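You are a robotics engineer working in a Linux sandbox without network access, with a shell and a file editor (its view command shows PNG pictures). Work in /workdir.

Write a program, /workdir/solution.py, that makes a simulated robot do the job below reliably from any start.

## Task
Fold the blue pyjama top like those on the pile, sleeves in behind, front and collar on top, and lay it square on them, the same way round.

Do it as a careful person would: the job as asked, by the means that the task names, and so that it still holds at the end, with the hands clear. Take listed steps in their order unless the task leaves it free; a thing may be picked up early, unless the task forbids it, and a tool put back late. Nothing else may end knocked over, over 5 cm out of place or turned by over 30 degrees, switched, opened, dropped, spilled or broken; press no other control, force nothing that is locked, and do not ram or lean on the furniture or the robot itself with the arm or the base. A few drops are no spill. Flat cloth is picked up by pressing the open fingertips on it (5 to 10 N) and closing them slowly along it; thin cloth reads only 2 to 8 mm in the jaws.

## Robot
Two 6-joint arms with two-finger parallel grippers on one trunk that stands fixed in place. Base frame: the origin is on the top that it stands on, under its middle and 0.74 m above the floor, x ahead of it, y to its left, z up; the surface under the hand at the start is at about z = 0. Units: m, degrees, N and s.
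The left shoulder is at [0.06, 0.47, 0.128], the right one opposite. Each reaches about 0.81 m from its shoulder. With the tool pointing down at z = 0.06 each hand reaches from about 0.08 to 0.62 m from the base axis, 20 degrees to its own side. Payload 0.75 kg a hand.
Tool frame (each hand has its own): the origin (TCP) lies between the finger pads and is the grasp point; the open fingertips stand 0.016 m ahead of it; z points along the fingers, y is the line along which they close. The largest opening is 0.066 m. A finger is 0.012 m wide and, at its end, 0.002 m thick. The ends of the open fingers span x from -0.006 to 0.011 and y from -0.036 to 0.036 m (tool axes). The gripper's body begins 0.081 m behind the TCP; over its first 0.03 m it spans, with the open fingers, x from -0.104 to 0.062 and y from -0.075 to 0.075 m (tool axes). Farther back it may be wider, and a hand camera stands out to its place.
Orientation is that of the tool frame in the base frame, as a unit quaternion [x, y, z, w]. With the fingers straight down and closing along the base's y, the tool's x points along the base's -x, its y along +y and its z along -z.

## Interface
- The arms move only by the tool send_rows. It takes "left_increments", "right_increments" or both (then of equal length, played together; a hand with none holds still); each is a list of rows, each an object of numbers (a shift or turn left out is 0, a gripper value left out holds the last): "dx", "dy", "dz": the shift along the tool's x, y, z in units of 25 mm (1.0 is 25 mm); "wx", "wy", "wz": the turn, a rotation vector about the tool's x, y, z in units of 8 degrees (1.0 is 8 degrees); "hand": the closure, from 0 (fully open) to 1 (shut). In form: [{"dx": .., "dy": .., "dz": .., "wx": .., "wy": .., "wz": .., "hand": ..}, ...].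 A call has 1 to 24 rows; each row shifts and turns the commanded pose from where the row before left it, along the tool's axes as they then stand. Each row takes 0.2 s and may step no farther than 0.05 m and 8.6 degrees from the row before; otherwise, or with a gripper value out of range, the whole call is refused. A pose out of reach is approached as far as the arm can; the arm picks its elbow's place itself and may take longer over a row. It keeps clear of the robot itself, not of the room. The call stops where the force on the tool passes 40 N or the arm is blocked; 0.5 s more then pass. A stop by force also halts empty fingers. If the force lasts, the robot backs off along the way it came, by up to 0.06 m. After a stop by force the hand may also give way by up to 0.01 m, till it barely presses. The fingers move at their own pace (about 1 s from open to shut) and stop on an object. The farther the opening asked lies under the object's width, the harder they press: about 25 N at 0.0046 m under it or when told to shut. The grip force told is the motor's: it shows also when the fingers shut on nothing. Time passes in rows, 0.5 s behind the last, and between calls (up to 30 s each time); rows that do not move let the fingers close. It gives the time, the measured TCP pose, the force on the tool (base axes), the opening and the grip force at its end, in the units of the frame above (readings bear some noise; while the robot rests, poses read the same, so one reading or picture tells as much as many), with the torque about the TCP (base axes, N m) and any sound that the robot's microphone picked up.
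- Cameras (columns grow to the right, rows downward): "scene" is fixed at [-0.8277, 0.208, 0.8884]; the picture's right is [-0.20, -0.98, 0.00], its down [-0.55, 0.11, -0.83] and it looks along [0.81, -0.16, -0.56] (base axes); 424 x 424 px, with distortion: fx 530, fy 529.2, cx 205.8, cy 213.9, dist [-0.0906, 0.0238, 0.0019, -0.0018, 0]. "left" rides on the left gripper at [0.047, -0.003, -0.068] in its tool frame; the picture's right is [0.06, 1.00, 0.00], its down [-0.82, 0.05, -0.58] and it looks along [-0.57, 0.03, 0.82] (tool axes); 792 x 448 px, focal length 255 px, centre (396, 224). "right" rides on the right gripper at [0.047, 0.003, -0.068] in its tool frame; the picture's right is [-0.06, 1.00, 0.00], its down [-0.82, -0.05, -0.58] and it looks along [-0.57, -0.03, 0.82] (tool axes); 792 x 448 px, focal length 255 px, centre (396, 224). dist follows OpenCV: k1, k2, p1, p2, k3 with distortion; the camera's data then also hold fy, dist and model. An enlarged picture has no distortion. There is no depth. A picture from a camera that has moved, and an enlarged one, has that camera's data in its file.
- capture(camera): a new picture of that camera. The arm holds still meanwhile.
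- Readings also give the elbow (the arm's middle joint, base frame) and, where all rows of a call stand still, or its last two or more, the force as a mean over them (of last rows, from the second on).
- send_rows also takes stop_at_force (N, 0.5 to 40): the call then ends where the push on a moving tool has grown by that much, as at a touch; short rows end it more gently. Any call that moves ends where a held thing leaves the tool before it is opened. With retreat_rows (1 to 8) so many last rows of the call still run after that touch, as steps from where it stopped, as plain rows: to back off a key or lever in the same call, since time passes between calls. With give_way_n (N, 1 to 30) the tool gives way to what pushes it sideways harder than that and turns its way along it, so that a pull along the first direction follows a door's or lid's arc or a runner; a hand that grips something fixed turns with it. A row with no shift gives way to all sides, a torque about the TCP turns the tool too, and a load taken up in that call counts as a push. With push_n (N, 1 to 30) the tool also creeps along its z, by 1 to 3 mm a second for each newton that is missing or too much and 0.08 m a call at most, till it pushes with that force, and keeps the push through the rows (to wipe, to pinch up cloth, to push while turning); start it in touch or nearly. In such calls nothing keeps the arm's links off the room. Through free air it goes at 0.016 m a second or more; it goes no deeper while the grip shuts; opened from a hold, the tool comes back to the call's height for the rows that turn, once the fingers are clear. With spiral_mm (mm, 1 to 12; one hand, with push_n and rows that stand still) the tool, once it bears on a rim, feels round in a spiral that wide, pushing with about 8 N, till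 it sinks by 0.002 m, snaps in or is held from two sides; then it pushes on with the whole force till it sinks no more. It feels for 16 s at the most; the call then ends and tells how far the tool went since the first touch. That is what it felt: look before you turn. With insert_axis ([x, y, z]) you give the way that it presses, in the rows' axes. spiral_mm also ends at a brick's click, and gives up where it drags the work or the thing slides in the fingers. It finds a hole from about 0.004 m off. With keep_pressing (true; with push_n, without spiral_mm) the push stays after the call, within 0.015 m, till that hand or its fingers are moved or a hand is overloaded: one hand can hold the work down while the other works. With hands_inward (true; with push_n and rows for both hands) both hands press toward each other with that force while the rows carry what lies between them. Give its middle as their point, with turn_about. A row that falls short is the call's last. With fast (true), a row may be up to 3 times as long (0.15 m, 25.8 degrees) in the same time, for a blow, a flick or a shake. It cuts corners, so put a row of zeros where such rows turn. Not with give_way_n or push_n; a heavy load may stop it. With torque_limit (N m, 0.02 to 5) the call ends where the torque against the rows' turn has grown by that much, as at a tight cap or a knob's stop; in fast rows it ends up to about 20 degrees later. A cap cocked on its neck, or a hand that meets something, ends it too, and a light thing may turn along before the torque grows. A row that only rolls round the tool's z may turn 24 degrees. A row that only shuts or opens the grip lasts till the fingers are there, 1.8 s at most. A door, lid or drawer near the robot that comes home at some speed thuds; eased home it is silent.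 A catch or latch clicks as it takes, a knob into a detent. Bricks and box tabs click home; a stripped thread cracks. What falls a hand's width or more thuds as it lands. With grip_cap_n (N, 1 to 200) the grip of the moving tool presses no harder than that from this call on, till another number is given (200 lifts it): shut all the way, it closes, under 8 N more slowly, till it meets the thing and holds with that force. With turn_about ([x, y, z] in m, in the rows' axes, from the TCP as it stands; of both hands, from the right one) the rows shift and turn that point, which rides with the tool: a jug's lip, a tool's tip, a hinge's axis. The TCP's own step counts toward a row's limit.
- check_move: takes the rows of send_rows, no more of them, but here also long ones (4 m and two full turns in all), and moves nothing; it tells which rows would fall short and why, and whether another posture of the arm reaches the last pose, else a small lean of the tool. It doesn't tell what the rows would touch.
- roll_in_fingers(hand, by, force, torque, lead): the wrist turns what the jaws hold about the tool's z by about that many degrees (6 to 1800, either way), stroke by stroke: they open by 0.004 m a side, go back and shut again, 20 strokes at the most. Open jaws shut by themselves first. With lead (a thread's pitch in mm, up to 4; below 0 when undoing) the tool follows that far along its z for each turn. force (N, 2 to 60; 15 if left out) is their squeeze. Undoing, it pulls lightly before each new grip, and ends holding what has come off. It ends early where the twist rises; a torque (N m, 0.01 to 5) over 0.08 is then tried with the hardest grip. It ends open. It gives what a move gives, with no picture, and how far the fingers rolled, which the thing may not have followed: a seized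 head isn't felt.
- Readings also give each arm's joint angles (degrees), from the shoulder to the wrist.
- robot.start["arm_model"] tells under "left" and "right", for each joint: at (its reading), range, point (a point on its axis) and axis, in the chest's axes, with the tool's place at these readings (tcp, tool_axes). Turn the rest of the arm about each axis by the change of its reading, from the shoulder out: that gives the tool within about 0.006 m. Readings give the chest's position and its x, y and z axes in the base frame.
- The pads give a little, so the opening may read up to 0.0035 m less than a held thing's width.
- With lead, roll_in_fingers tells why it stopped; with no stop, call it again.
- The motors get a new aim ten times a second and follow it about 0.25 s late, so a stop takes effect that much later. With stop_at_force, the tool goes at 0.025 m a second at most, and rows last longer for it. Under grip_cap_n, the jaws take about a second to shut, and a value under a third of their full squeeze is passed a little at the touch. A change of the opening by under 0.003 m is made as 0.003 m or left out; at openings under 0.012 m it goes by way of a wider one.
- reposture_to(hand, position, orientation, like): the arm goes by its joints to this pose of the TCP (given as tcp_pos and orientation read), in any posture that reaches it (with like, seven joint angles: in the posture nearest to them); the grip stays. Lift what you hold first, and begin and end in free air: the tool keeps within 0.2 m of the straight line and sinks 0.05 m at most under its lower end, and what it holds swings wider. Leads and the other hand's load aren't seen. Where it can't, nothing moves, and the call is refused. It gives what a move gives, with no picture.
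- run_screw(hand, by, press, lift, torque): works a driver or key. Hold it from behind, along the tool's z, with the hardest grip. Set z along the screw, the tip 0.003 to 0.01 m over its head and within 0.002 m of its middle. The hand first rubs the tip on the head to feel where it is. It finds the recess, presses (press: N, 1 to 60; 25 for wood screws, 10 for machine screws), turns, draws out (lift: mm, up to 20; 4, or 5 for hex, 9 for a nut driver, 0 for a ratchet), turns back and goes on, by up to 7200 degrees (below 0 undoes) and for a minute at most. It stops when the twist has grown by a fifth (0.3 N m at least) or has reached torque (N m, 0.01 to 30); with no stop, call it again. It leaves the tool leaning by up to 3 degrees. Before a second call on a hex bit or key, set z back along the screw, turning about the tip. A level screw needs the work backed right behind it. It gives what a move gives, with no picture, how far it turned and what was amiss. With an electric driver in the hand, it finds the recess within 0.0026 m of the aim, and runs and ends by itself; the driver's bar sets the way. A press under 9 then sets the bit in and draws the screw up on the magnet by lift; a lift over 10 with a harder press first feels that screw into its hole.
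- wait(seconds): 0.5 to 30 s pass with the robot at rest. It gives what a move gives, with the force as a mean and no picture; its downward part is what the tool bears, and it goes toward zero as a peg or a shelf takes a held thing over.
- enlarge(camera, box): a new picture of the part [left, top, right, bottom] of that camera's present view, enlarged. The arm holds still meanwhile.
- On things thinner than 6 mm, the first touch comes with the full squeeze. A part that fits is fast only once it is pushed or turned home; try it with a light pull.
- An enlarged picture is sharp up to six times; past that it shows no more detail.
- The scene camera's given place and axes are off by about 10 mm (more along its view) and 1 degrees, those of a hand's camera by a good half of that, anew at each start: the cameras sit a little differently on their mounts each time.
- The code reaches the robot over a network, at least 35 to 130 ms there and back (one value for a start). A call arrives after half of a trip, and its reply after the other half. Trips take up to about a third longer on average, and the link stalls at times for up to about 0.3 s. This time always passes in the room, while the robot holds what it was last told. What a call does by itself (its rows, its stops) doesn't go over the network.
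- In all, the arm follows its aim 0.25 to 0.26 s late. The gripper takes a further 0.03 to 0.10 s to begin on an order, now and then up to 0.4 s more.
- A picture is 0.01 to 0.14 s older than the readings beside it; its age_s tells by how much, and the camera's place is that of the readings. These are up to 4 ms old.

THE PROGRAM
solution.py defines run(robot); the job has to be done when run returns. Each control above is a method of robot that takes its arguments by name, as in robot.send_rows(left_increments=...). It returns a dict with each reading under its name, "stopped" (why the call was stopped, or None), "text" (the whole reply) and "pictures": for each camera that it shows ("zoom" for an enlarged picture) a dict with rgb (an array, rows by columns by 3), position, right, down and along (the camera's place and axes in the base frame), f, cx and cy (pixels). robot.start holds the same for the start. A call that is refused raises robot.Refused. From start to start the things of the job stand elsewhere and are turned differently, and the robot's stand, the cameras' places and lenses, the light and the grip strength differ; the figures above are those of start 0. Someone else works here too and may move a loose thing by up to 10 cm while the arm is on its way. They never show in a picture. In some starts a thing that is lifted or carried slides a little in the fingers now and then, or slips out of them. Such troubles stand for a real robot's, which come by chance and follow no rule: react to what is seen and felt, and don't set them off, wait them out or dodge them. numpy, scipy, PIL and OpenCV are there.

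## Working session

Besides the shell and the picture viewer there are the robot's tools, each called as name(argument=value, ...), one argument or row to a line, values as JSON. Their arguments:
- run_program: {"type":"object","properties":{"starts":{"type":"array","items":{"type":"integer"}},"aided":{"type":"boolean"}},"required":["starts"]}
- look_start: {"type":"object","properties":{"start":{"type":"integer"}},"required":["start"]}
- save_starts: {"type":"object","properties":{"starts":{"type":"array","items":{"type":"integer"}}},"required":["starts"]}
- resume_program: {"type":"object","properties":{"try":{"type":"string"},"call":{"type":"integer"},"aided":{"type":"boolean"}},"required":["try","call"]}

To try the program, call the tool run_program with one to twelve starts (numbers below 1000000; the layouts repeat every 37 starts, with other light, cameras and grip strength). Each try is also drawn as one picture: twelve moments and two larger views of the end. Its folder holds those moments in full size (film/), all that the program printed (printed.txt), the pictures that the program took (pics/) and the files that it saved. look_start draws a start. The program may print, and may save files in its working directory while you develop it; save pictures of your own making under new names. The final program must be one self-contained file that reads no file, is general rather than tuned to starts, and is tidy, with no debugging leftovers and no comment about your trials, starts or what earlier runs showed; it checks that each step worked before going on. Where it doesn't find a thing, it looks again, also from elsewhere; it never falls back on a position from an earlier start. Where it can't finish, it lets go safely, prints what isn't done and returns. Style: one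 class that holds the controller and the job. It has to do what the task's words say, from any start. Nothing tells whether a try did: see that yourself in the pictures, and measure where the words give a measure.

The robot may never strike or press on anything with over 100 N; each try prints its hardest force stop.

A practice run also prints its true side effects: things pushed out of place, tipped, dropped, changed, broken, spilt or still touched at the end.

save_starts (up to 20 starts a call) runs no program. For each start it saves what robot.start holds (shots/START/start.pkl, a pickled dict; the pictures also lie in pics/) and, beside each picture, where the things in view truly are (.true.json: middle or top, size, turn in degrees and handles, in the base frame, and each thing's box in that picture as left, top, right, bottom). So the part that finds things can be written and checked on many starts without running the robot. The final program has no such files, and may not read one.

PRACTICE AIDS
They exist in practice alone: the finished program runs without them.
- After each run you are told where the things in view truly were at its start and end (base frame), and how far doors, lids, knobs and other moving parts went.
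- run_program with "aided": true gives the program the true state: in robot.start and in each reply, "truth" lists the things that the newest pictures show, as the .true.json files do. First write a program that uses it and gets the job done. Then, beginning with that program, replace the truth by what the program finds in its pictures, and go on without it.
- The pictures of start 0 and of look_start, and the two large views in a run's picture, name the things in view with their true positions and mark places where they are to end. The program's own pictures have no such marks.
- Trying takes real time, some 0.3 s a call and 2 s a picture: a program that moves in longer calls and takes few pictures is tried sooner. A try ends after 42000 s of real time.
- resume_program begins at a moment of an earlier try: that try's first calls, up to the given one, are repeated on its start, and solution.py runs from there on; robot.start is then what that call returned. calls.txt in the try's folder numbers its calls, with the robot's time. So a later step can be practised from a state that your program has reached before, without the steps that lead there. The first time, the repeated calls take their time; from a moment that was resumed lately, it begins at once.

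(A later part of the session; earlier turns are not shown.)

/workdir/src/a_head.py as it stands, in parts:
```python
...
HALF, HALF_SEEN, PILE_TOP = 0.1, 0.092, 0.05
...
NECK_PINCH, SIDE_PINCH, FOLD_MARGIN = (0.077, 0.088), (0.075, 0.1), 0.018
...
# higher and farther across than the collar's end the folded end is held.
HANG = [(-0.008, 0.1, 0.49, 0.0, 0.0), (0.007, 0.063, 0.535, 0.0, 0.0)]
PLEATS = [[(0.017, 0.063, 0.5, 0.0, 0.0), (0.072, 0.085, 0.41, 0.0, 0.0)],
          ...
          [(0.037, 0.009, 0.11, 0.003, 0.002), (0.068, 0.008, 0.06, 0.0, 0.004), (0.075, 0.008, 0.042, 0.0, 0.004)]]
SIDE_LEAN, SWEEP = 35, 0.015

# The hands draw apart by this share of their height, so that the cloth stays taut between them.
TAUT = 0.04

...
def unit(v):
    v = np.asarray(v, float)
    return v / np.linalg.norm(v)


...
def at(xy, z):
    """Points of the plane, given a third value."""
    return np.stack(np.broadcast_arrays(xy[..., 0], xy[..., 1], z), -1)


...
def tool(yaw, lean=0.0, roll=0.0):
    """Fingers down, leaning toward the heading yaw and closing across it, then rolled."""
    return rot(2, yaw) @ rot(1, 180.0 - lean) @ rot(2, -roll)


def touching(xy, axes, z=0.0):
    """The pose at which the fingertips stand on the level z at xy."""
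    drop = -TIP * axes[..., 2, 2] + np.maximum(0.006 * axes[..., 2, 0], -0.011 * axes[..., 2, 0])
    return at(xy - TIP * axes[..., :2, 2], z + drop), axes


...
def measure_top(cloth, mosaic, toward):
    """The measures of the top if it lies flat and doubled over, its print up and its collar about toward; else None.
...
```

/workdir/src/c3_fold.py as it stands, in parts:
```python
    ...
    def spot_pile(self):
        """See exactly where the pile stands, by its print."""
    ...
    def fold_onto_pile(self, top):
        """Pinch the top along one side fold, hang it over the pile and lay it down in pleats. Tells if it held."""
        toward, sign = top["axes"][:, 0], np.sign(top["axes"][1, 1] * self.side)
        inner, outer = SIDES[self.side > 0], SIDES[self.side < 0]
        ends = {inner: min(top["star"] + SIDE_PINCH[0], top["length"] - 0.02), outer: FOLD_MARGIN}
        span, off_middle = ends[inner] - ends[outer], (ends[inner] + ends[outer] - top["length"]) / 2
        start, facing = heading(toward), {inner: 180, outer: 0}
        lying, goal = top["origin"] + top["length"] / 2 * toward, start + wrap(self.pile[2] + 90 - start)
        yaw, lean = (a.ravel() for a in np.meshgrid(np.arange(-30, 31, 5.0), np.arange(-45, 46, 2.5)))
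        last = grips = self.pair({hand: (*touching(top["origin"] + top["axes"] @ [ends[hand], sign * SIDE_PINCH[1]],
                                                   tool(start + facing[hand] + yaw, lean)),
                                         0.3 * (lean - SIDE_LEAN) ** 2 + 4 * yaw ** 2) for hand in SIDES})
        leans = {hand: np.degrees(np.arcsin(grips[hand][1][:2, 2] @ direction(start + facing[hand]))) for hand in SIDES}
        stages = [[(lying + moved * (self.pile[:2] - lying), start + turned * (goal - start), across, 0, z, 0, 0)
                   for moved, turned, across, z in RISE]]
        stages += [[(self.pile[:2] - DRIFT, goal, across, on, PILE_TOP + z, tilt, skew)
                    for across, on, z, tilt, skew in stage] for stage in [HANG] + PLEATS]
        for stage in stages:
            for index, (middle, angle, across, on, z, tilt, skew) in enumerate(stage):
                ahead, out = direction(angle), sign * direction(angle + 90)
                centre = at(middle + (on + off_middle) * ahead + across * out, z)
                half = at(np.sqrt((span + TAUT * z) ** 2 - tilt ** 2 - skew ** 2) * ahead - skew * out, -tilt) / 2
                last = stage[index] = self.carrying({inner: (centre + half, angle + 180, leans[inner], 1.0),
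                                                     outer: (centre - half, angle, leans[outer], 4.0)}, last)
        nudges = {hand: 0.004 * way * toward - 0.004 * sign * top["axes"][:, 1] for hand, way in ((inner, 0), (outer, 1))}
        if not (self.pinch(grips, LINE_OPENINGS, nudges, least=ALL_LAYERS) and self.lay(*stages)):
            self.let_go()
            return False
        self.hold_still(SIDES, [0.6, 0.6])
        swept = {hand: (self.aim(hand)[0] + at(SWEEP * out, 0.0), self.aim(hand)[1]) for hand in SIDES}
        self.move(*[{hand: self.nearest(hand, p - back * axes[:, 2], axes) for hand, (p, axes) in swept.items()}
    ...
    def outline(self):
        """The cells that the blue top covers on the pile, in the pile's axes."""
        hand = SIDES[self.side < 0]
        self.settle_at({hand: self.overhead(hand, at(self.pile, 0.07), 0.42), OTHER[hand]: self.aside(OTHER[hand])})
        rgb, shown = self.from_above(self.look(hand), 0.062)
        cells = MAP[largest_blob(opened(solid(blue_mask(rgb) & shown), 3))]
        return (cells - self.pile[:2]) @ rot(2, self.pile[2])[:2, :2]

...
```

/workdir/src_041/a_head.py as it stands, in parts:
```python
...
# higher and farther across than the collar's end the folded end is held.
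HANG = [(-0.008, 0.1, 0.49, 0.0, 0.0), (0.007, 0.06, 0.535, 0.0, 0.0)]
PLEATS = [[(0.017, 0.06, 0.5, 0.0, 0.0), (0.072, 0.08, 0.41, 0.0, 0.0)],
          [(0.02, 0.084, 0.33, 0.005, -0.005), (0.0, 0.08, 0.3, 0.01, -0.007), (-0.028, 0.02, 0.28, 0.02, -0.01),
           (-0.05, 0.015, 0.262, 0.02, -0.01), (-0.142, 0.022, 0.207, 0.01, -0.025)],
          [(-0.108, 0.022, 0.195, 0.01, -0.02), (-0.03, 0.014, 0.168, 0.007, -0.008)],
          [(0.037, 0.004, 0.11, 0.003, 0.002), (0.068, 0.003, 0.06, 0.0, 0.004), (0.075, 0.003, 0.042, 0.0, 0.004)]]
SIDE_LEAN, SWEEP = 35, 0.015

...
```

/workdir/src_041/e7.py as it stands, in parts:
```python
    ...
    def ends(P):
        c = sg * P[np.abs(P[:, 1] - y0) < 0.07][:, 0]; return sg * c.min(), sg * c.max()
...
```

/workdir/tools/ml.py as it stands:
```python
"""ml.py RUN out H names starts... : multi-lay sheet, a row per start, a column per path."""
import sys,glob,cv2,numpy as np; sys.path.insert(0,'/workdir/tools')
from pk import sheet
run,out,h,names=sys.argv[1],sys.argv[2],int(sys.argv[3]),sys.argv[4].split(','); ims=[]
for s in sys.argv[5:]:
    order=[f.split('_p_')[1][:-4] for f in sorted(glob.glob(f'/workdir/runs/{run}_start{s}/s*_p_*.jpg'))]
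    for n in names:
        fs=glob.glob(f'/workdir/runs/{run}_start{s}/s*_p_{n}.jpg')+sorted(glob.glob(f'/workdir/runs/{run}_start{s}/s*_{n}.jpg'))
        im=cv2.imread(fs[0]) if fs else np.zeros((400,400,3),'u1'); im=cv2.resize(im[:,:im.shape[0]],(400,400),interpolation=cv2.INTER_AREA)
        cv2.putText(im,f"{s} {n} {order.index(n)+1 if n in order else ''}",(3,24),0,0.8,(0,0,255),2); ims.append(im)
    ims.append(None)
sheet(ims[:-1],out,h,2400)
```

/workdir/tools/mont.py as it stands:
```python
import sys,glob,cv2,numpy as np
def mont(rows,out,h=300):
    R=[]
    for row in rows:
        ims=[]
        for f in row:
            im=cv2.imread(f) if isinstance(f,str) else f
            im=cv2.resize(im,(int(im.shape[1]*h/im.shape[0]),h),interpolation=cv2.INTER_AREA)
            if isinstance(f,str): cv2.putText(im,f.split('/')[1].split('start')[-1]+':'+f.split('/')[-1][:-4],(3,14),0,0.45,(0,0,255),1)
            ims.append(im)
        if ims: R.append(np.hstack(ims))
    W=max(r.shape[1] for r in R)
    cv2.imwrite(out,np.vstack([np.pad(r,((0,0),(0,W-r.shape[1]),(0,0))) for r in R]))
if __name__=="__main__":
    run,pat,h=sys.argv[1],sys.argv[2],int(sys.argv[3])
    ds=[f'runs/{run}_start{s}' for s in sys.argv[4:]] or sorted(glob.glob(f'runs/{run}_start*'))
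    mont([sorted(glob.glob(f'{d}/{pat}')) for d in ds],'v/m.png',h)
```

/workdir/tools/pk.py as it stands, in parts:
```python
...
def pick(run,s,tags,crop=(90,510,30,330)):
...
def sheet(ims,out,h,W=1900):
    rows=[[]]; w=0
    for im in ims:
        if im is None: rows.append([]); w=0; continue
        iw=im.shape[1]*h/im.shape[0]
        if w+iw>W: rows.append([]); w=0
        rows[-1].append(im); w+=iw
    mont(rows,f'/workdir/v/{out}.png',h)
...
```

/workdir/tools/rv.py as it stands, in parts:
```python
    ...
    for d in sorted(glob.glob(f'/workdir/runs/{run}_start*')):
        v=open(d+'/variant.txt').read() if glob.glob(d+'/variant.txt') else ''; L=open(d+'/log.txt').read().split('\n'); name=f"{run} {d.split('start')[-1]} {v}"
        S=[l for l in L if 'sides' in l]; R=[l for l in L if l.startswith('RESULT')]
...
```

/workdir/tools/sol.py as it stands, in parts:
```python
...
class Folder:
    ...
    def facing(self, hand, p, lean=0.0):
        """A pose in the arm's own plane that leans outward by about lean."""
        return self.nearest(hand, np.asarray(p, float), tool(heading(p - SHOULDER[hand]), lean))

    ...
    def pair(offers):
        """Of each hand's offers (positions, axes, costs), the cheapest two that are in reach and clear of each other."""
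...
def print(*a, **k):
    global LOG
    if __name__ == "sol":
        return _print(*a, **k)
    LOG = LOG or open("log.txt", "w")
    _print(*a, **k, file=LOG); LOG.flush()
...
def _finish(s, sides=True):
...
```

```bash
cd /workdir; python3 tools/ml.py 047 a 300 z0,old,mid,end 699 671 631 651 675 684
```

```text
(no output)
```

View /workdir/v/a.png

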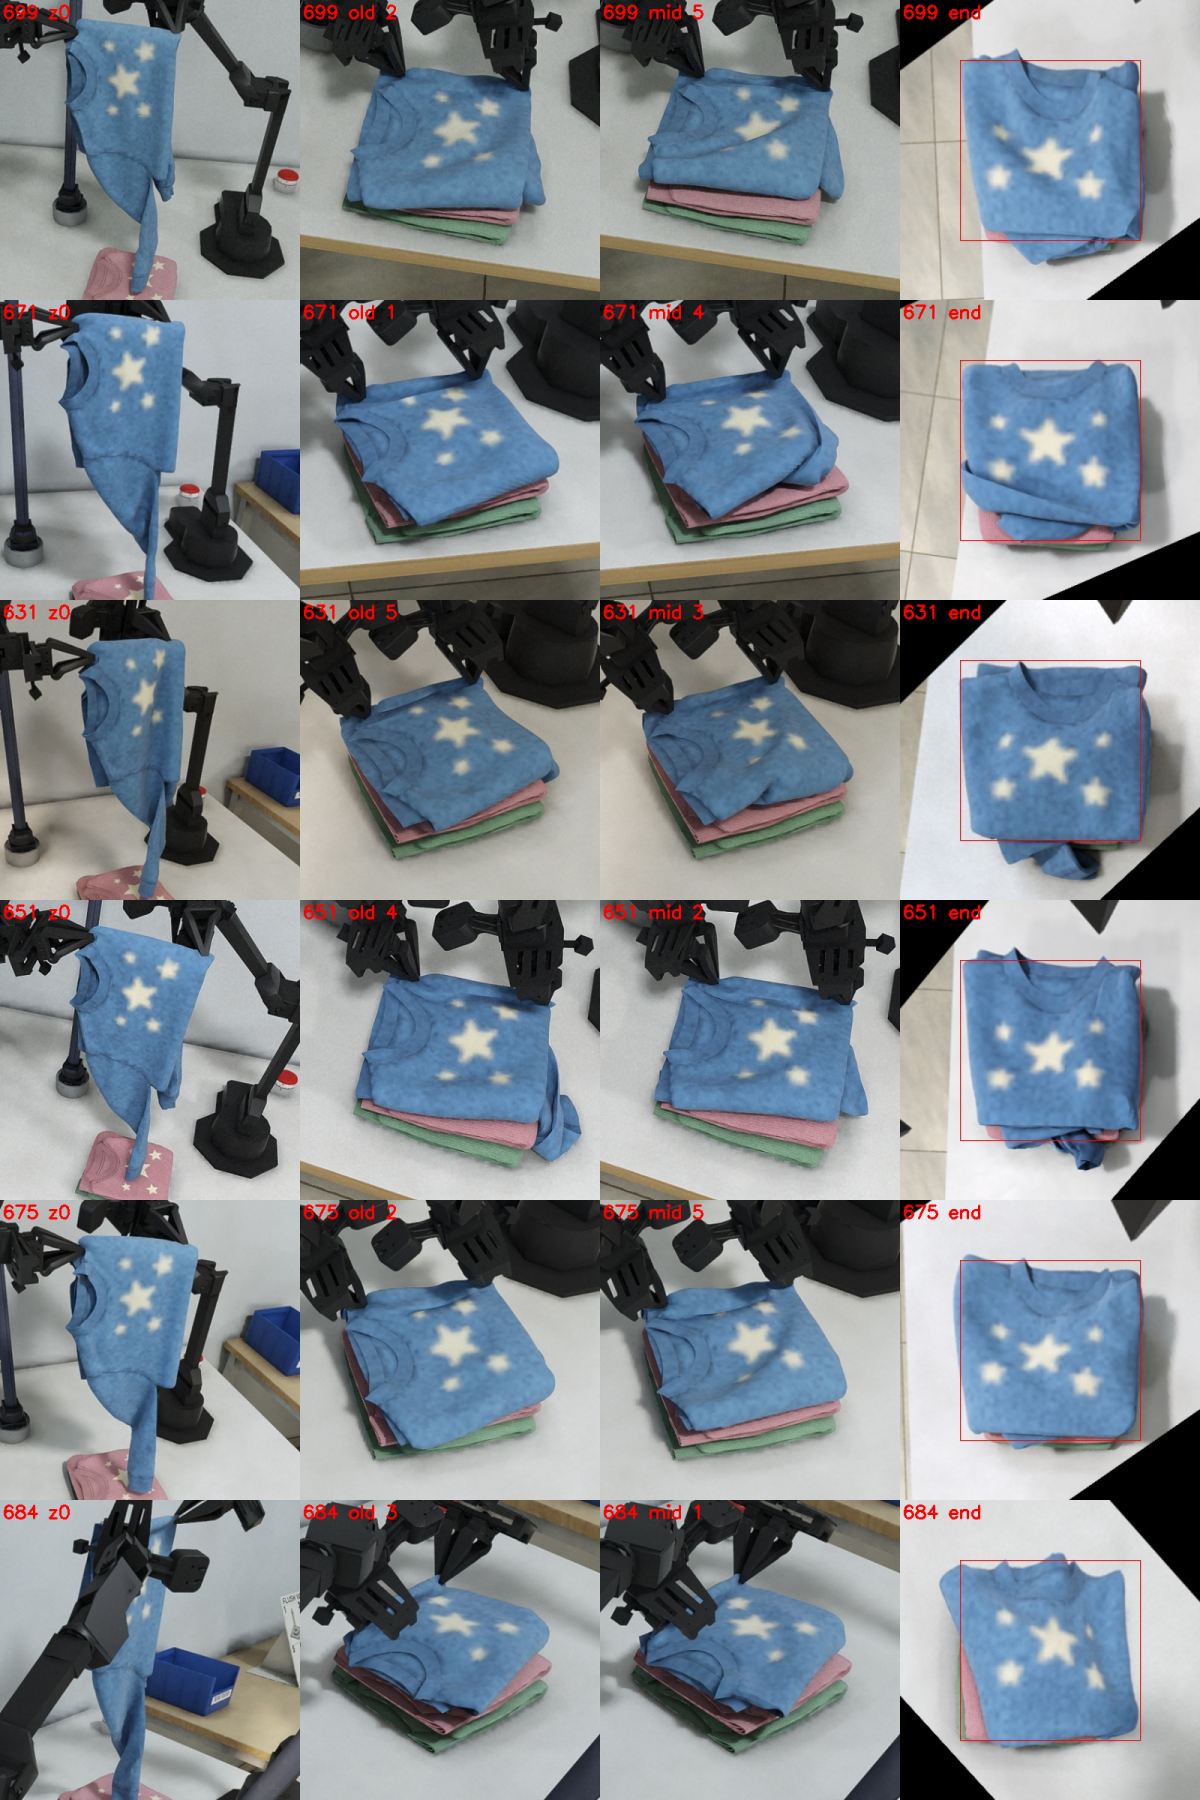

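```bash
cd /workdir; cp -r src src_047; python3 - <<'E'
import re
a=open('src/a_head.py').read()
old=a[a.index("HANG = ["):a.index("SIDE_LEAN, SWEEP")]
new='''HANG = [(-0.008, 0.1, 0.49, 0.0, 0.0), (0.007, 0.06, 0.535, 0.0, 0.0)]
PLEATS = [[(0.017, 0.06, 0.5, 0.0, 0.0), (0.072, 0.06, 0.41, 0.0, 0.0)],
          [(0.01, 0.045, 0.32, 0.005, -0.005), (-0.05, 0.032, 0.27, 0.01, -0.01), (-0.142, 0.014, 0.207, 0.01, -0.02)],
          [(-0.108, 0.012, 0.195, 0.01, -0.016), (-0.03, 0.008, 0.168, 0.007, -0.006)],
          [(0.037, 0.006, 0.11, 0.003, 0.002), (0.068, 0.005, 0.06, 0.0, 0.004), (0.075, 0.005, 0.042, 0.0, 0.004)]]
SLANT, SWAY = 0.0, {1: 0.012, -1: 0.0}
'''
a=a.replace(old,new).replace("TAUT = 0.04","TAUT = 0.02")
open('src/a_head.py','w').write(a)
c=open('src/c3_fold.py').read()
c=c.replace('''        last = grips = self.pair({hand: (*touching(top["origin"] + top["axes"] @ [ends[hand], sign * SIDE_PINCH[1]],
                                                   tool(start + facing[hand] + yaw, lean)),
''','''        sideways = {inner: sign * (SIDE_PINCH[1] + SLANT / 2), outer: sign * (SIDE_PINCH[1] - SLANT / 2)}
        last = grips = self.pair({hand: (*touching(top["origin"] + top["axes"] @ [ends[hand], sideways[hand]],
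                                                   tool(start + facing[hand] + yaw, lean)),
''')
c=c.replace('''                centre = at(middle + (on + off_middle) * ahead + across * out, z)
                half = at(np.sqrt((span + TAUT * z) ** 2 - tilt ** 2 - skew ** 2) * ahead - skew * out, -tilt) / 2
''','''                up = unit([(across + HALF) * (z < 0.25), z - PILE_TOP])
                on += SWAY[self.side] * np.clip((z - PILE_TOP - 0.04) / 0.16, 0, 1)
                centre = at(middle + (on + off_middle) * ahead + across * out, z)
                half = at(np.sqrt((span + TAUT * z) ** 2 - tilt ** 2 - skew ** 2) * ahead - skew * out, -tilt) / 2
                half += SLANT / 2 * at(up[0] * out, up[1])
''')
open('src/c3_fold.py','w').write(c)
E
cat > src/e29.py <<'E'
FROM = "045"
def experiment(f):
    names = open("/workdir/queue.txt").read().split(); open("/workdir/queue.txt", "w").write(" ".join(names[1:]))
    V = eval("dict(" + names[0] + ")"); globals().update(V); print("VARIANT", V); open("variant.txt", "w").write(names[0])
    top = measure_top(f.cloth, f.mosaic, np.array([-f.side, 0.0])); f.spot_pile()
    f.finish = lambda: None
    if f.fold_onto_pile(top):
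        f.cloth[:] = False; f.outline(); _finish(f)
E
echo "SLANT=0.0 SLANT=0.014 SLANT=0.026" > queue.txt; ./build.sh e29; cat tools/t12.py | head -50
```

```text
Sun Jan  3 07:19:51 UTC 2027
"""Dry run of spread, align, fold and tuck for reach. env V verbose, VAR variant index"""
import sys,os,time; sys.path.insert(0,'/workdir/tools')
from fake import *; from tr import truth
import cv2; from sol import *
os.makedirs('/tmp/w',exist_ok=True); os.chdir('/tmp/w'); rnd=np.random.default_rng(int(os.environ.get('SEED',1)))
if os.environ.get('VAR'): sol.__dict__.update(sol.VARS[int(os.environ['VAR'])])
for k in [int(a) for a in sys.argv[1:]] or range(37):
    r=Fake(k); f=sol.DevFolder(r); L=[]; sol.print=lambda *a,**k:L.append(' '.join(map(str,a))); T=truth(k); f.scene=f.both=f.keep=lambda *a:None; f.save=lambda *a:None; f.white={h:np.full(3,200,"f4") for h in SIDES}
    f.side=1 if T['pink']['centre'][1]>0 else -1; f.edge=min(.56,{5:.37,33:.362,22:.42,4:.416}.get(k,.5)) if f.side>0 else .56
    f.pile=np.r_[T['pink']['centre'][:2],T['pink']['yaw']]
    m=np.zeros(sol.MAP_SHAPE,'u1'); c=np.array(T['blue']['own_corners'])[:2,:2]; cv2.line(m,*[tuple(to_cell(p).astype(int).tolist()) for p in c],1,15); f.cloth=m>0
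    f.travel({h:f.home(h) for h in sol.SIDES}); y=-.115*f.side; toward=-f.side*(-1 if os.environ.get('FLIP') else 1); stage='survey'; t0=time.time()
    try:
        for centre in (np.array([.3,-.08*f.side]),MAP[f.cloth].mean(0).clip([.2,-.2],[.3,.2]),np.array([.3,y])):
            for inner in SIDES: f.settle_at({h:f.overlook(h,centre+np.array([0,SIGN[h]*(.08 if h==inner else .31)])) for h in SIDES})
        stage='spread'
        f.spread(toward); f.pile=f.stand()+rnd.uniform(-1,1,3)*[.02,.02,10]; x=(0.25 if toward>0 else min(.41,f.edge-.0)); stage='align'
        a=(0 if toward>0 else 180)+rnd.uniform(-5,5); top=dict(origin=np.array([x+rnd.uniform(-.02,.02),y-f.side*rnd.uniform(.035,.06)]),axes=rot(2,a)[:2,:2],length=.232,star=.06)
        f.travel({h:f.home(h) for h in sol.SIDES}); f.align(top); stage='fold'
        top['origin']=top['origin']+.032*top['axes'][:,0]; top["length"]=.2; top["star"]=.088
        f.travel({h:f.home(h) for h in sol.SIDES}); f.fold_onto_pile(top); stage='look'; h=SIDES[f.side<0]; o=f.overhead(h,at(f.pile,.07),.42)
        for sd in range(4):
            for pl in (-.07,.07):
                f.settle_at({h:o,OTHER[h]:f.aside(OTHER[h])})
                try: f.tuck(sd,pl,.125,.1,.058)
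                except sol.GiveUp as e: L.append(f'!! tuck {sd} {pl}')
        if hasattr(sol,'pat'): sol.pat(f)
        stage='ok'
    except sol.GiveUp as e: stage+=repr(e)
    if os.environ.get("V"): print(*L,sep="\n")
    print(k,f.side,stage,f.pile,'t',round(r.st['t']),'cpu',round(time.time()-t0),[l for l in L if '!!' in l][:5],sorted(r.warn)[:1])
```

resume_program(
  try="045_start699",
  call=209,
  aided=true,
)

```text
start 699: the program ran to its end; ended at 313 s after 44 calls; force stops 0; side effects: pyjama pile was pushed out of place; picture: runs/048_start699/film.png
truly, at the start (base frame, m): blue pyjama top middle [0.142, -0.128, 0.028], its own corners (two of the hem, then the upper outer ends) [[0.104, -0.216, 0.004], [0.122, -0.007, 0.002], [0.152, -0.114, 0.001], [0.165, -0.129, 0.001]], the middle of its top edge [0.079, -0.086, 0.002], 15% lying open
truly, at the end (base frame, m): blue pyjama top middle [0.249, 0.216, 0.066], its own corners (two of the hem, then the upper outer ends) [[0.291, 0.213, 0.054], [0.188, 0.227, 0.055], [0.187, 0.159, 0.053], [0.309, 0.127, 0.053]], the middle of its top edge [0.232, 0.111, 0.058], 24% lying open
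```

resume_program(
  try="045_start699",
  call=209,
  aided=true,
)

```text
start 699: the program ran to its end; ended at 319 s after 45 calls; force stops 0; side effects: pyjama pile was pushed out of place; picture: runs/049_start699/film.png
truly, at the start (base frame, m): blue pyjama top middle [0.142, -0.128, 0.028], its own corners (two of the hem, then the upper outer ends) [[0.104, -0.216, 0.004], [0.122, -0.007, 0.002], [0.152, -0.114, 0.001], [0.165, -0.129, 0.001]], the middle of its top edge [0.079, -0.086, 0.002], 15% lying open
truly, at the end (base frame, m): blue pyjama top middle [0.253, 0.217, 0.069], its own corners (two of the hem, then the upper outer ends) [[0.245, 0.261, 0.054], [0.191, 0.268, 0.053], [0.187, 0.155, 0.053], [0.334, 0.139, 0.058]], the middle of its top edge [0.244, 0.115, 0.059], 22% lying open
```

resume_program(
  try="045_start699",
  call=209,
  aided=true,
)

```text
start 699: the program ran to its end; ended at 316 s after 44 calls; force stops 0; side effects: pyjama pile was pushed out of place; picture: runs/050_start699/film.png
truly, at the start (base frame, m): blue pyjama top middle [0.142, -0.128, 0.028], its own corners (two of the hem, then the upper outer ends) [[0.104, -0.216, 0.004], [0.122, -0.007, 0.002], [0.152, -0.114, 0.001], [0.165, -0.129, 0.001]], the middle of its top edge [0.079, -0.086, 0.002], 15% lying open
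truly, at the end (base frame, m): blue pyjama top middle [0.25, 0.208, 0.067], its own corners (two of the hem, then the upper outer ends) [[0.296, 0.208, 0.054], [0.192, 0.243, 0.053], [0.173, 0.147, 0.054], [0.312, 0.116, 0.053]], the middle of its top edge [0.23, 0.107, 0.059], 24% lying open
```

```bash
cd /workdir; cat > tools/rz.py <<'E'
"""rz.py out H tags RUNDIRS... : a row per resumed try."""
import sys,glob,cv2,numpy as np; sys.path.insert(0,'/workdir/tools')
from pk import sheet
out,h,tags=sys.argv[1],int(sys.argv[2]),sys.argv[3].split(','); ims=[]
for r in sys.argv[4:]:
    for d in sorted(glob.glob(f'/workdir/runs/{r}*')):
        try: v=open(d+'/variant.txt').read()
        except OSError: v=''
        for t in tags:
            for f in sorted(glob.glob(f'{d}/s*_{t}.jpg'))[:1]:
                im=cv2.imread(f); im=cv2.resize(im,(im.shape[1]*400//im.shape[0],400),interpolation=cv2.INTER_AREA)
                cv2.putText(im,(d.split('/')[-1].replace('_start',' ')+' '+v if t==tags[0] else t),(3,20),0,0.6,(0,0,255),2); ims.append(im)
        ims.append(None)
sheet(ims[:-1],out,h,2600)
E
python3 tools/rz.py a 290 z0,z2,z4,end 048 049 050; grep -hE "VARIANT|sides|pinch |RESULT" runs/0{48,49,50}_*/log.txt | cut -c1-260
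```

```text
VARIANT {'SLANT': 0.0}
[pinch True] #217 t=267.9 wall=108 | l [ 0.338 -0.05   0.021] e[-0. -1. -2.] F[-2.2, 1.7, 7.5] g7.8 | r [ 0.191 -0.045  0.022] e[-0. -3.  3.] F[-0.2, -1.7, 11.0] g4.4
   sides [(28, 109, 105), (46, 106, 100), (-18, 103, 101), (82, 98, 90)] pile [  0.246   0.2   180.   ] seen [   0.241    0.204 -179.936]
RESULT corners [[-87, -99], [93, -105], [101, 98], [-99, 101]] own [[-45, -13], [58, -27], [59, 41], [-63, 73], [14, 89]] centre [[-3, -16]] 0.066 top 0.093 open 0.24 pile [  0.246   0.2   180.   ] [  0.256   0.2   176.   ]
VARIANT {'SLANT': 0.014}
[pinch True] #218 t=272.0 wall=100 | l [ 0.337 -0.056  0.021] e[ 0. -1. -2.] F[1.8, -5.6, 9.5] g6.4 | r [ 0.192 -0.036  0.021] e[ 0. -2.  3.] F[-0.6, -3.2, 9.8] g5.2
   sides [(60, 107, 97), (60, 104, 97), (-58, 119, 109), (68, 97, 89)] pile [  0.246   0.2   180.   ] seen [   0.241    0.204 -179.937]
RESULT corners [[-97, -78], [78, -104], [105, 94], [-94, 95]] own [[1, -61], [55, -68], [59, 45], [-88, 61], [2, 85]] centre [[-7, -17]] 0.069 top 0.105 open 0.22 pile [  0.246   0.2   180.   ] [  0.256   0.2   176.   ]
VARIANT {'SLANT': 0.026}
[pinch True] #217 t=265.2 wall=58 | l [ 0.338 -0.063  0.021] e[ 3. -2. -1.] F[1.5, -7.4, 12.3] g6.9 | r [ 0.191 -0.031  0.021] e[-0. -2.  3.] F[0.1, -1.6, 10.3] g3.9
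   sides [(52, 117, 96), (62, 114, 101), (0, 105, 105), (66, 99, 84)] pile [  0.246   0.2   180.   ] seen [   0.241    0.204 -179.935]
RESULT corners [[-95, -80], [75, -104], [110, 96], [-91, 115]] own [[-50, -8], [54, -43], [73, 53], [-66, 84], [16, 93]] centre [[-4, -8]] 0.067 top 0.094 open 0.24 pile [  0.246   0.2   180.   ] [  0.256   0.2   176.   ]
```

View /workdir/v/a.png

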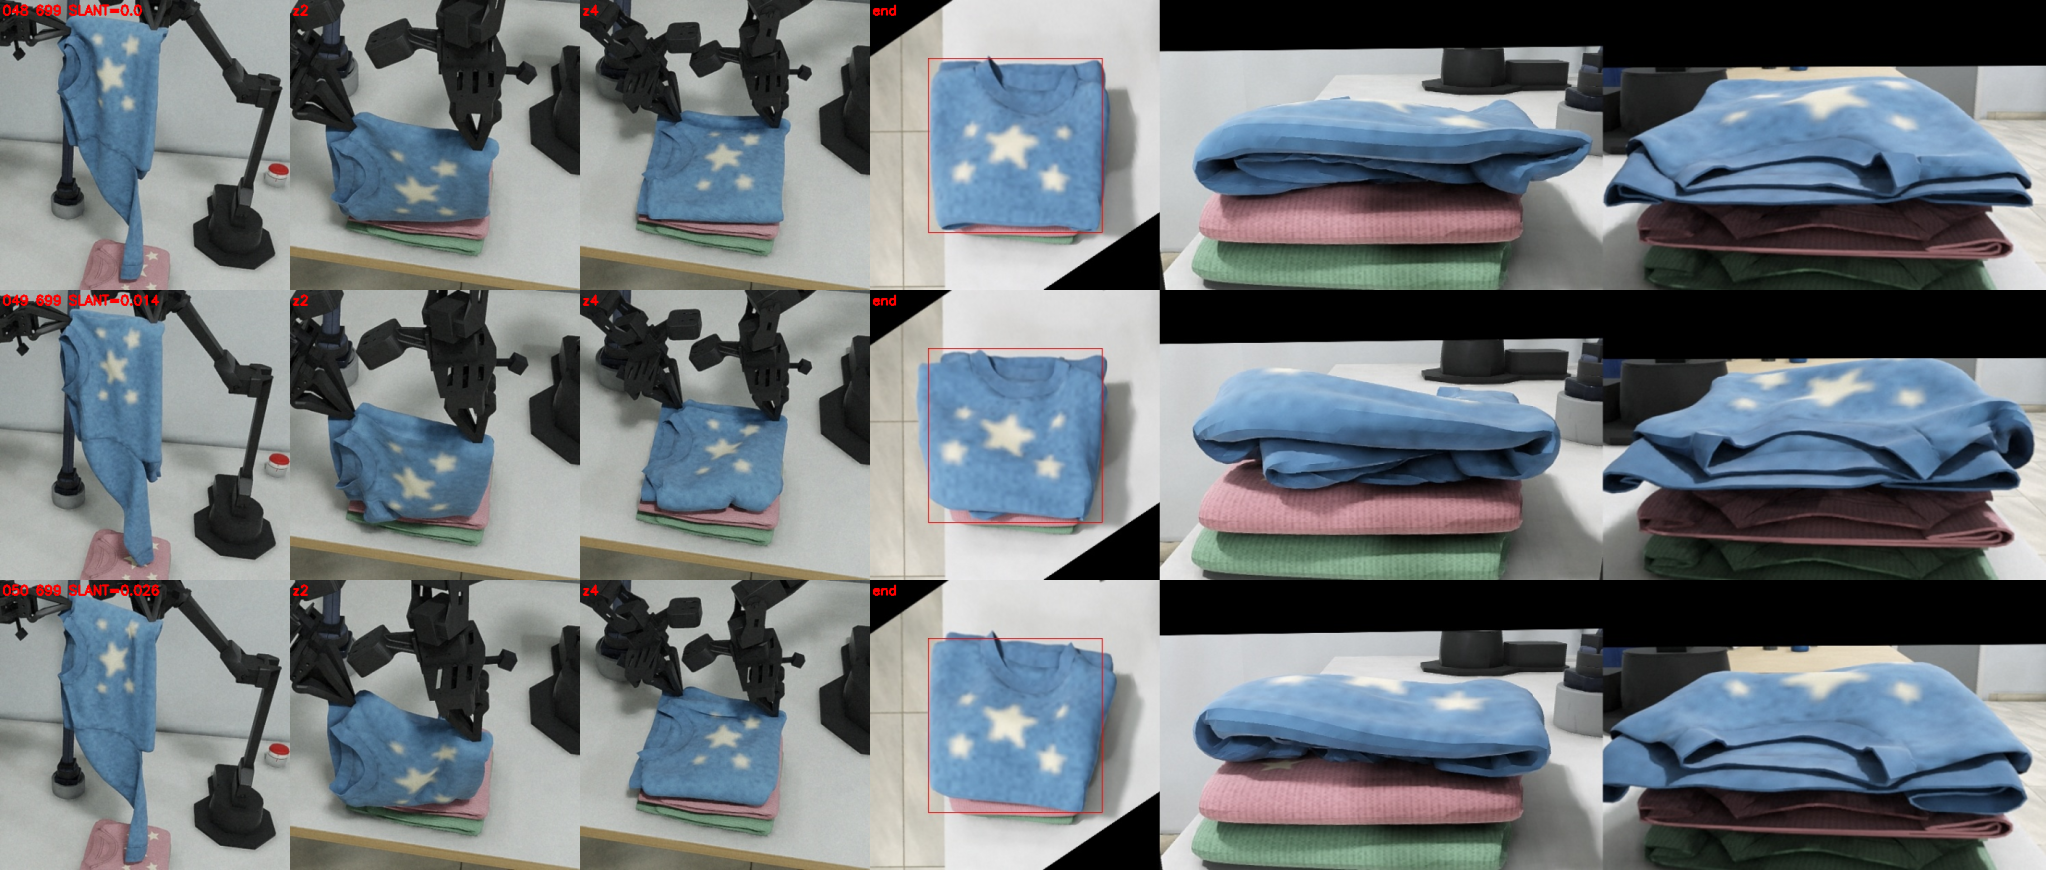

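```bash
cd /workdir; for d in runs/0{43,45,47}_start{654,667,670,662,672,682}; do [ -d $d ] && { echo $d; grep -E "^TOP|press #|pinch " $d/log.txt | cut -c1-150 | sed 's/| l .*//' | tr '\n' ';' | sed "s/'axes': \[\[[^]]*\], \[[^]]*\]\], //g; s/  */ /g" | cut -c1-900; echo; }; done; python3 - <<'E'
import sys; sys.path.insert(0,'/workdir/tools')
from pk import *
ims=[]
for r,s in (('043',654),('045',667),('045',670),('047',662),('045',672),('047',682)):
    ims+=pick(r,s,['L','A*'])[:4]+[None]
sheet(ims[:-1],'a',330,2000)
E
```

```text
runs/043_start654
 press #86 66 {'left': 15.4, 'right': 16.8};[pinch True] #87 t=81.1 wall=213 ;TOP {'origin': [0.394, -0.164], 'length': 0.232, 'star': 0.062}; press #109 31 {'left': 3.9, 'right': 2.3};[pinch True] #109 t=112.5 wall=623 ;TOP {'origin': [0.34, -0.161], 'length': 0.18, 'star': 0.072};TOP {'origin': [0.342, -0.161], 'length': 0.182, 'star': 0.074}; press #234 66 {'left': 4.8, 'right': 7.1};[pinch True] #234 t=275.6 wall=1129 ;TOP None; press #264 66 {'left': 47.4, 'right': 49.9};[pinch True] #265 t=319.8 wall=1861 ;TOP None; press #295 66 {'left': 8.5, 'right': 7.6};[pinch True] #295 t=366.1 wall=2528 ;TOP {'origin': [0.412, -0.126], 'length': 0.238, 'star': 0.053}; press #317 31 {'left': 6.0, 'right': 4.8};[pinch True] #317 t=402.5 wall=2854 ;TOP {'origin': [0.374, -0.122], 'length': 0.204, 'star': 0.089}; press #336 45 {'left': 6.9, 'right': 7.6};[pinch True] #336 t=435.2 wall=2997 ;

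runs/043_start662
 press #176 66 {'left': 32.4, 'right': 30.5};[pinch True] #177 t=197.7 wall=407 ;TOP {'origin': [0.358, -0.161], 'length': 0.234, 'star': 0.061}; press #199 31 {'left': 3.1, 'right': 3.6};[pinch True] #199 t=233.0 wall=1026 ;TOP {'origin': [0.316, -0.162], 'length': 0.196, 'star': 0.089}; press #218 45 {'left': 3.8, 'right': 6.0};[pinch True] #218 t=266.3 wall=1452 ;

runs/045_start667
 press #177 66 {'left': 6.9, 'right': 4.5};[pinch True] #177 t=188.0 wall=415 ;TOP {'origin': [0.39, -0.168], 'length': 0.232, 'star': 0.061}; press #199 31 {'left': 4.2, 'right': 6.9};[pinch True] #199 t=224.7 wall=1044 ;TOP None; press #222 66 {'left': 5.1, 'right': 3.9};[pinch True] #222 t=256.4 wall=1464 ;TOP {'origin': [0.379, -0.057], 'length': 0.23, 'star': 0.054}; press #244 31 {'left': 5.1, 'right': 3.6};[pinch True] #244 t=292.5 wall=2081 ;TOP None; press #267 66 {'left': 0.0, 'right': 3.9}; press #271 66 {'left': 5.7};[pinch True] #271 t=329.7 wall=2655 ;TOP None; press #301 66 {'left': 0.0, 'right': 3.6}; press #305 66 {'left': 2.1};[pinch True] #305 t=380.0 wall=3104 ;TOP {'origin': [0.394, -0.05], 'length': 0.236, 'star': 0.062}; press #327 31 {'left': 6.6, 'right': 5.7};[pinch True] #327 t=416.1 wall=3357 ;TOP {'origin': [0.356, -0.047], 'length': 0.202, 'star': 0.091}; pr

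runs/045_start670
 press #157 66 {'left': 14.7, 'right': 14.3};[pinch True] #158 t=169.4 wall=419 ;TOP {'origin': [0.382, -0.176], 'length': 0.228, 'star': 0.063}; press #180 31 {'left': 3.2, 'right': 8.3};[pinch True] #180 t=207.9 wall=1070 ;TOP {'origin': [0.342, -0.176], 'length': 0.194, 'star': 0.085}; press #203 66 {'left': 4.8, 'right': 4.4};[pinch True] #203 t=235.8 wall=1329 ;TOP None; press #233 66 {'left': 0.0, 'right': 5.7}; press #237 66 {'left': 5.1};[pinch True] #237 t=292.8 wall=2358 ;TOP None; press #267 66 {'left': 16.6, 'right': 15.9};[pinch True] #268 t=333.4 wall=2933 ;TOP None;

runs/045_start672
 press #189 66 {'left': 3.8, 'right': 6.6};[pinch True] #189 t=193.2 wall=459 ;TOP {'origin': [0.204, 0.262], 'length': 0.226, 'star': 0.055}; press #211 31 {'left': 4.8, 'right': 5.7};[pinch True] #211 t=227.5 wall=1048 ;TOP {'origin': [0.218, 0.264], 'length': 0.214, 'star': 0.069}; press #226 31 {'left': 5.3, 'right': 6.6};[pinch True] #226 t=250.7 wall=1368 ;TOP {'origin': [0.248, 0.256], 'length': 0.198, 'star': 0.085}; press #245 45 {'left': 4.3, 'right': 5.0};[pinch True] #245 t=278.8 wall=1647 ;

runs/045_start682
 press #165 66 {'left': 16.1, 'right': 15.6};[pinch True] #166 t=173.8 wall=309 ;TOP {'origin': [0.26, 0.167], 'length': 0.234, 'star': 0.061}; press #188 31 {'left': 3.0, 'right': 2.2};[pinch True] #188 t=205.7 wall=811 ;TOP {'origin': [0.298, 0.172], 'length': 0.198, 'star': 0.088}; press #208 45 {'left': 6.6, 'right': 6.3};[pinch True] #208 t=242.9 wall=1157 ;

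runs/047_start662
 press #176 66 {'left': 16.6, 'right': 16.1};[pinch True] #177 t=200.2 wall=521 ;TOP {'origin': [0.348, -0.16], 'length': 0.218, 'star': 0.069}; press #199 31 {'left': 3.4, 'right': 3.4};[pinch True] #199 t=234.9 wall=1086 ;TOP {'origin': [0.313, -0.153], 'length': 0.198, 'star': 0.076}; press #222 66 {'left': 2.2, 'right': 5.5};[pinch True] #222 t=266.4 wall=1411 ;TOP None; press #252 66 {'left': 4.6, 'right': 0.0}; press #256 66 {'right': 0.0};[pinch False] #256 t=314.9 wall=1993 ;TOP None; press #278 66 {'left': 3.8, 'right': 0.0}; press #282 66 {'right': 1.9};[pinch True] #282 t=349.0 wall=2348 ;TOP None; press #312 66 {'left': 4.3, 'right': 7.4};[pinch True] #312 t=393.7 wall=2874 ;TOP None; press #342 66 {'left': 6.7, 'right': 6.5};[pinch True] #342 t=440.6 wall=3365 ;TOP None; press #372 66 {'left': 32.6, 'right': 30.2};[pinch True] #373 t=482.1 wall=3599 ;TOP None;

runs/047_start682
 press #165 66 {'left': 5.7, 'right': 6.1};[pinch True] #165 t=175.6 wall=516 ;TOP {'origin': [0.26, 0.168], 'length': 0.234, 'star': 0.062}; press #187 31 {'left': 4.8, 'right': 6.3};[pinch True] #187 t=213.6 wall=1172 ;TOP {'origin': [0.313, 0.159], 'length': 0.2, 'star': 0.08}; press #207 45 {'left': 4.5, 'right': 0.0}; press #211 52 {'right': 2.5}; press #215 60 {'right': 5.6};[pinch True] #215 t=281.7 wall=1844 ;
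```

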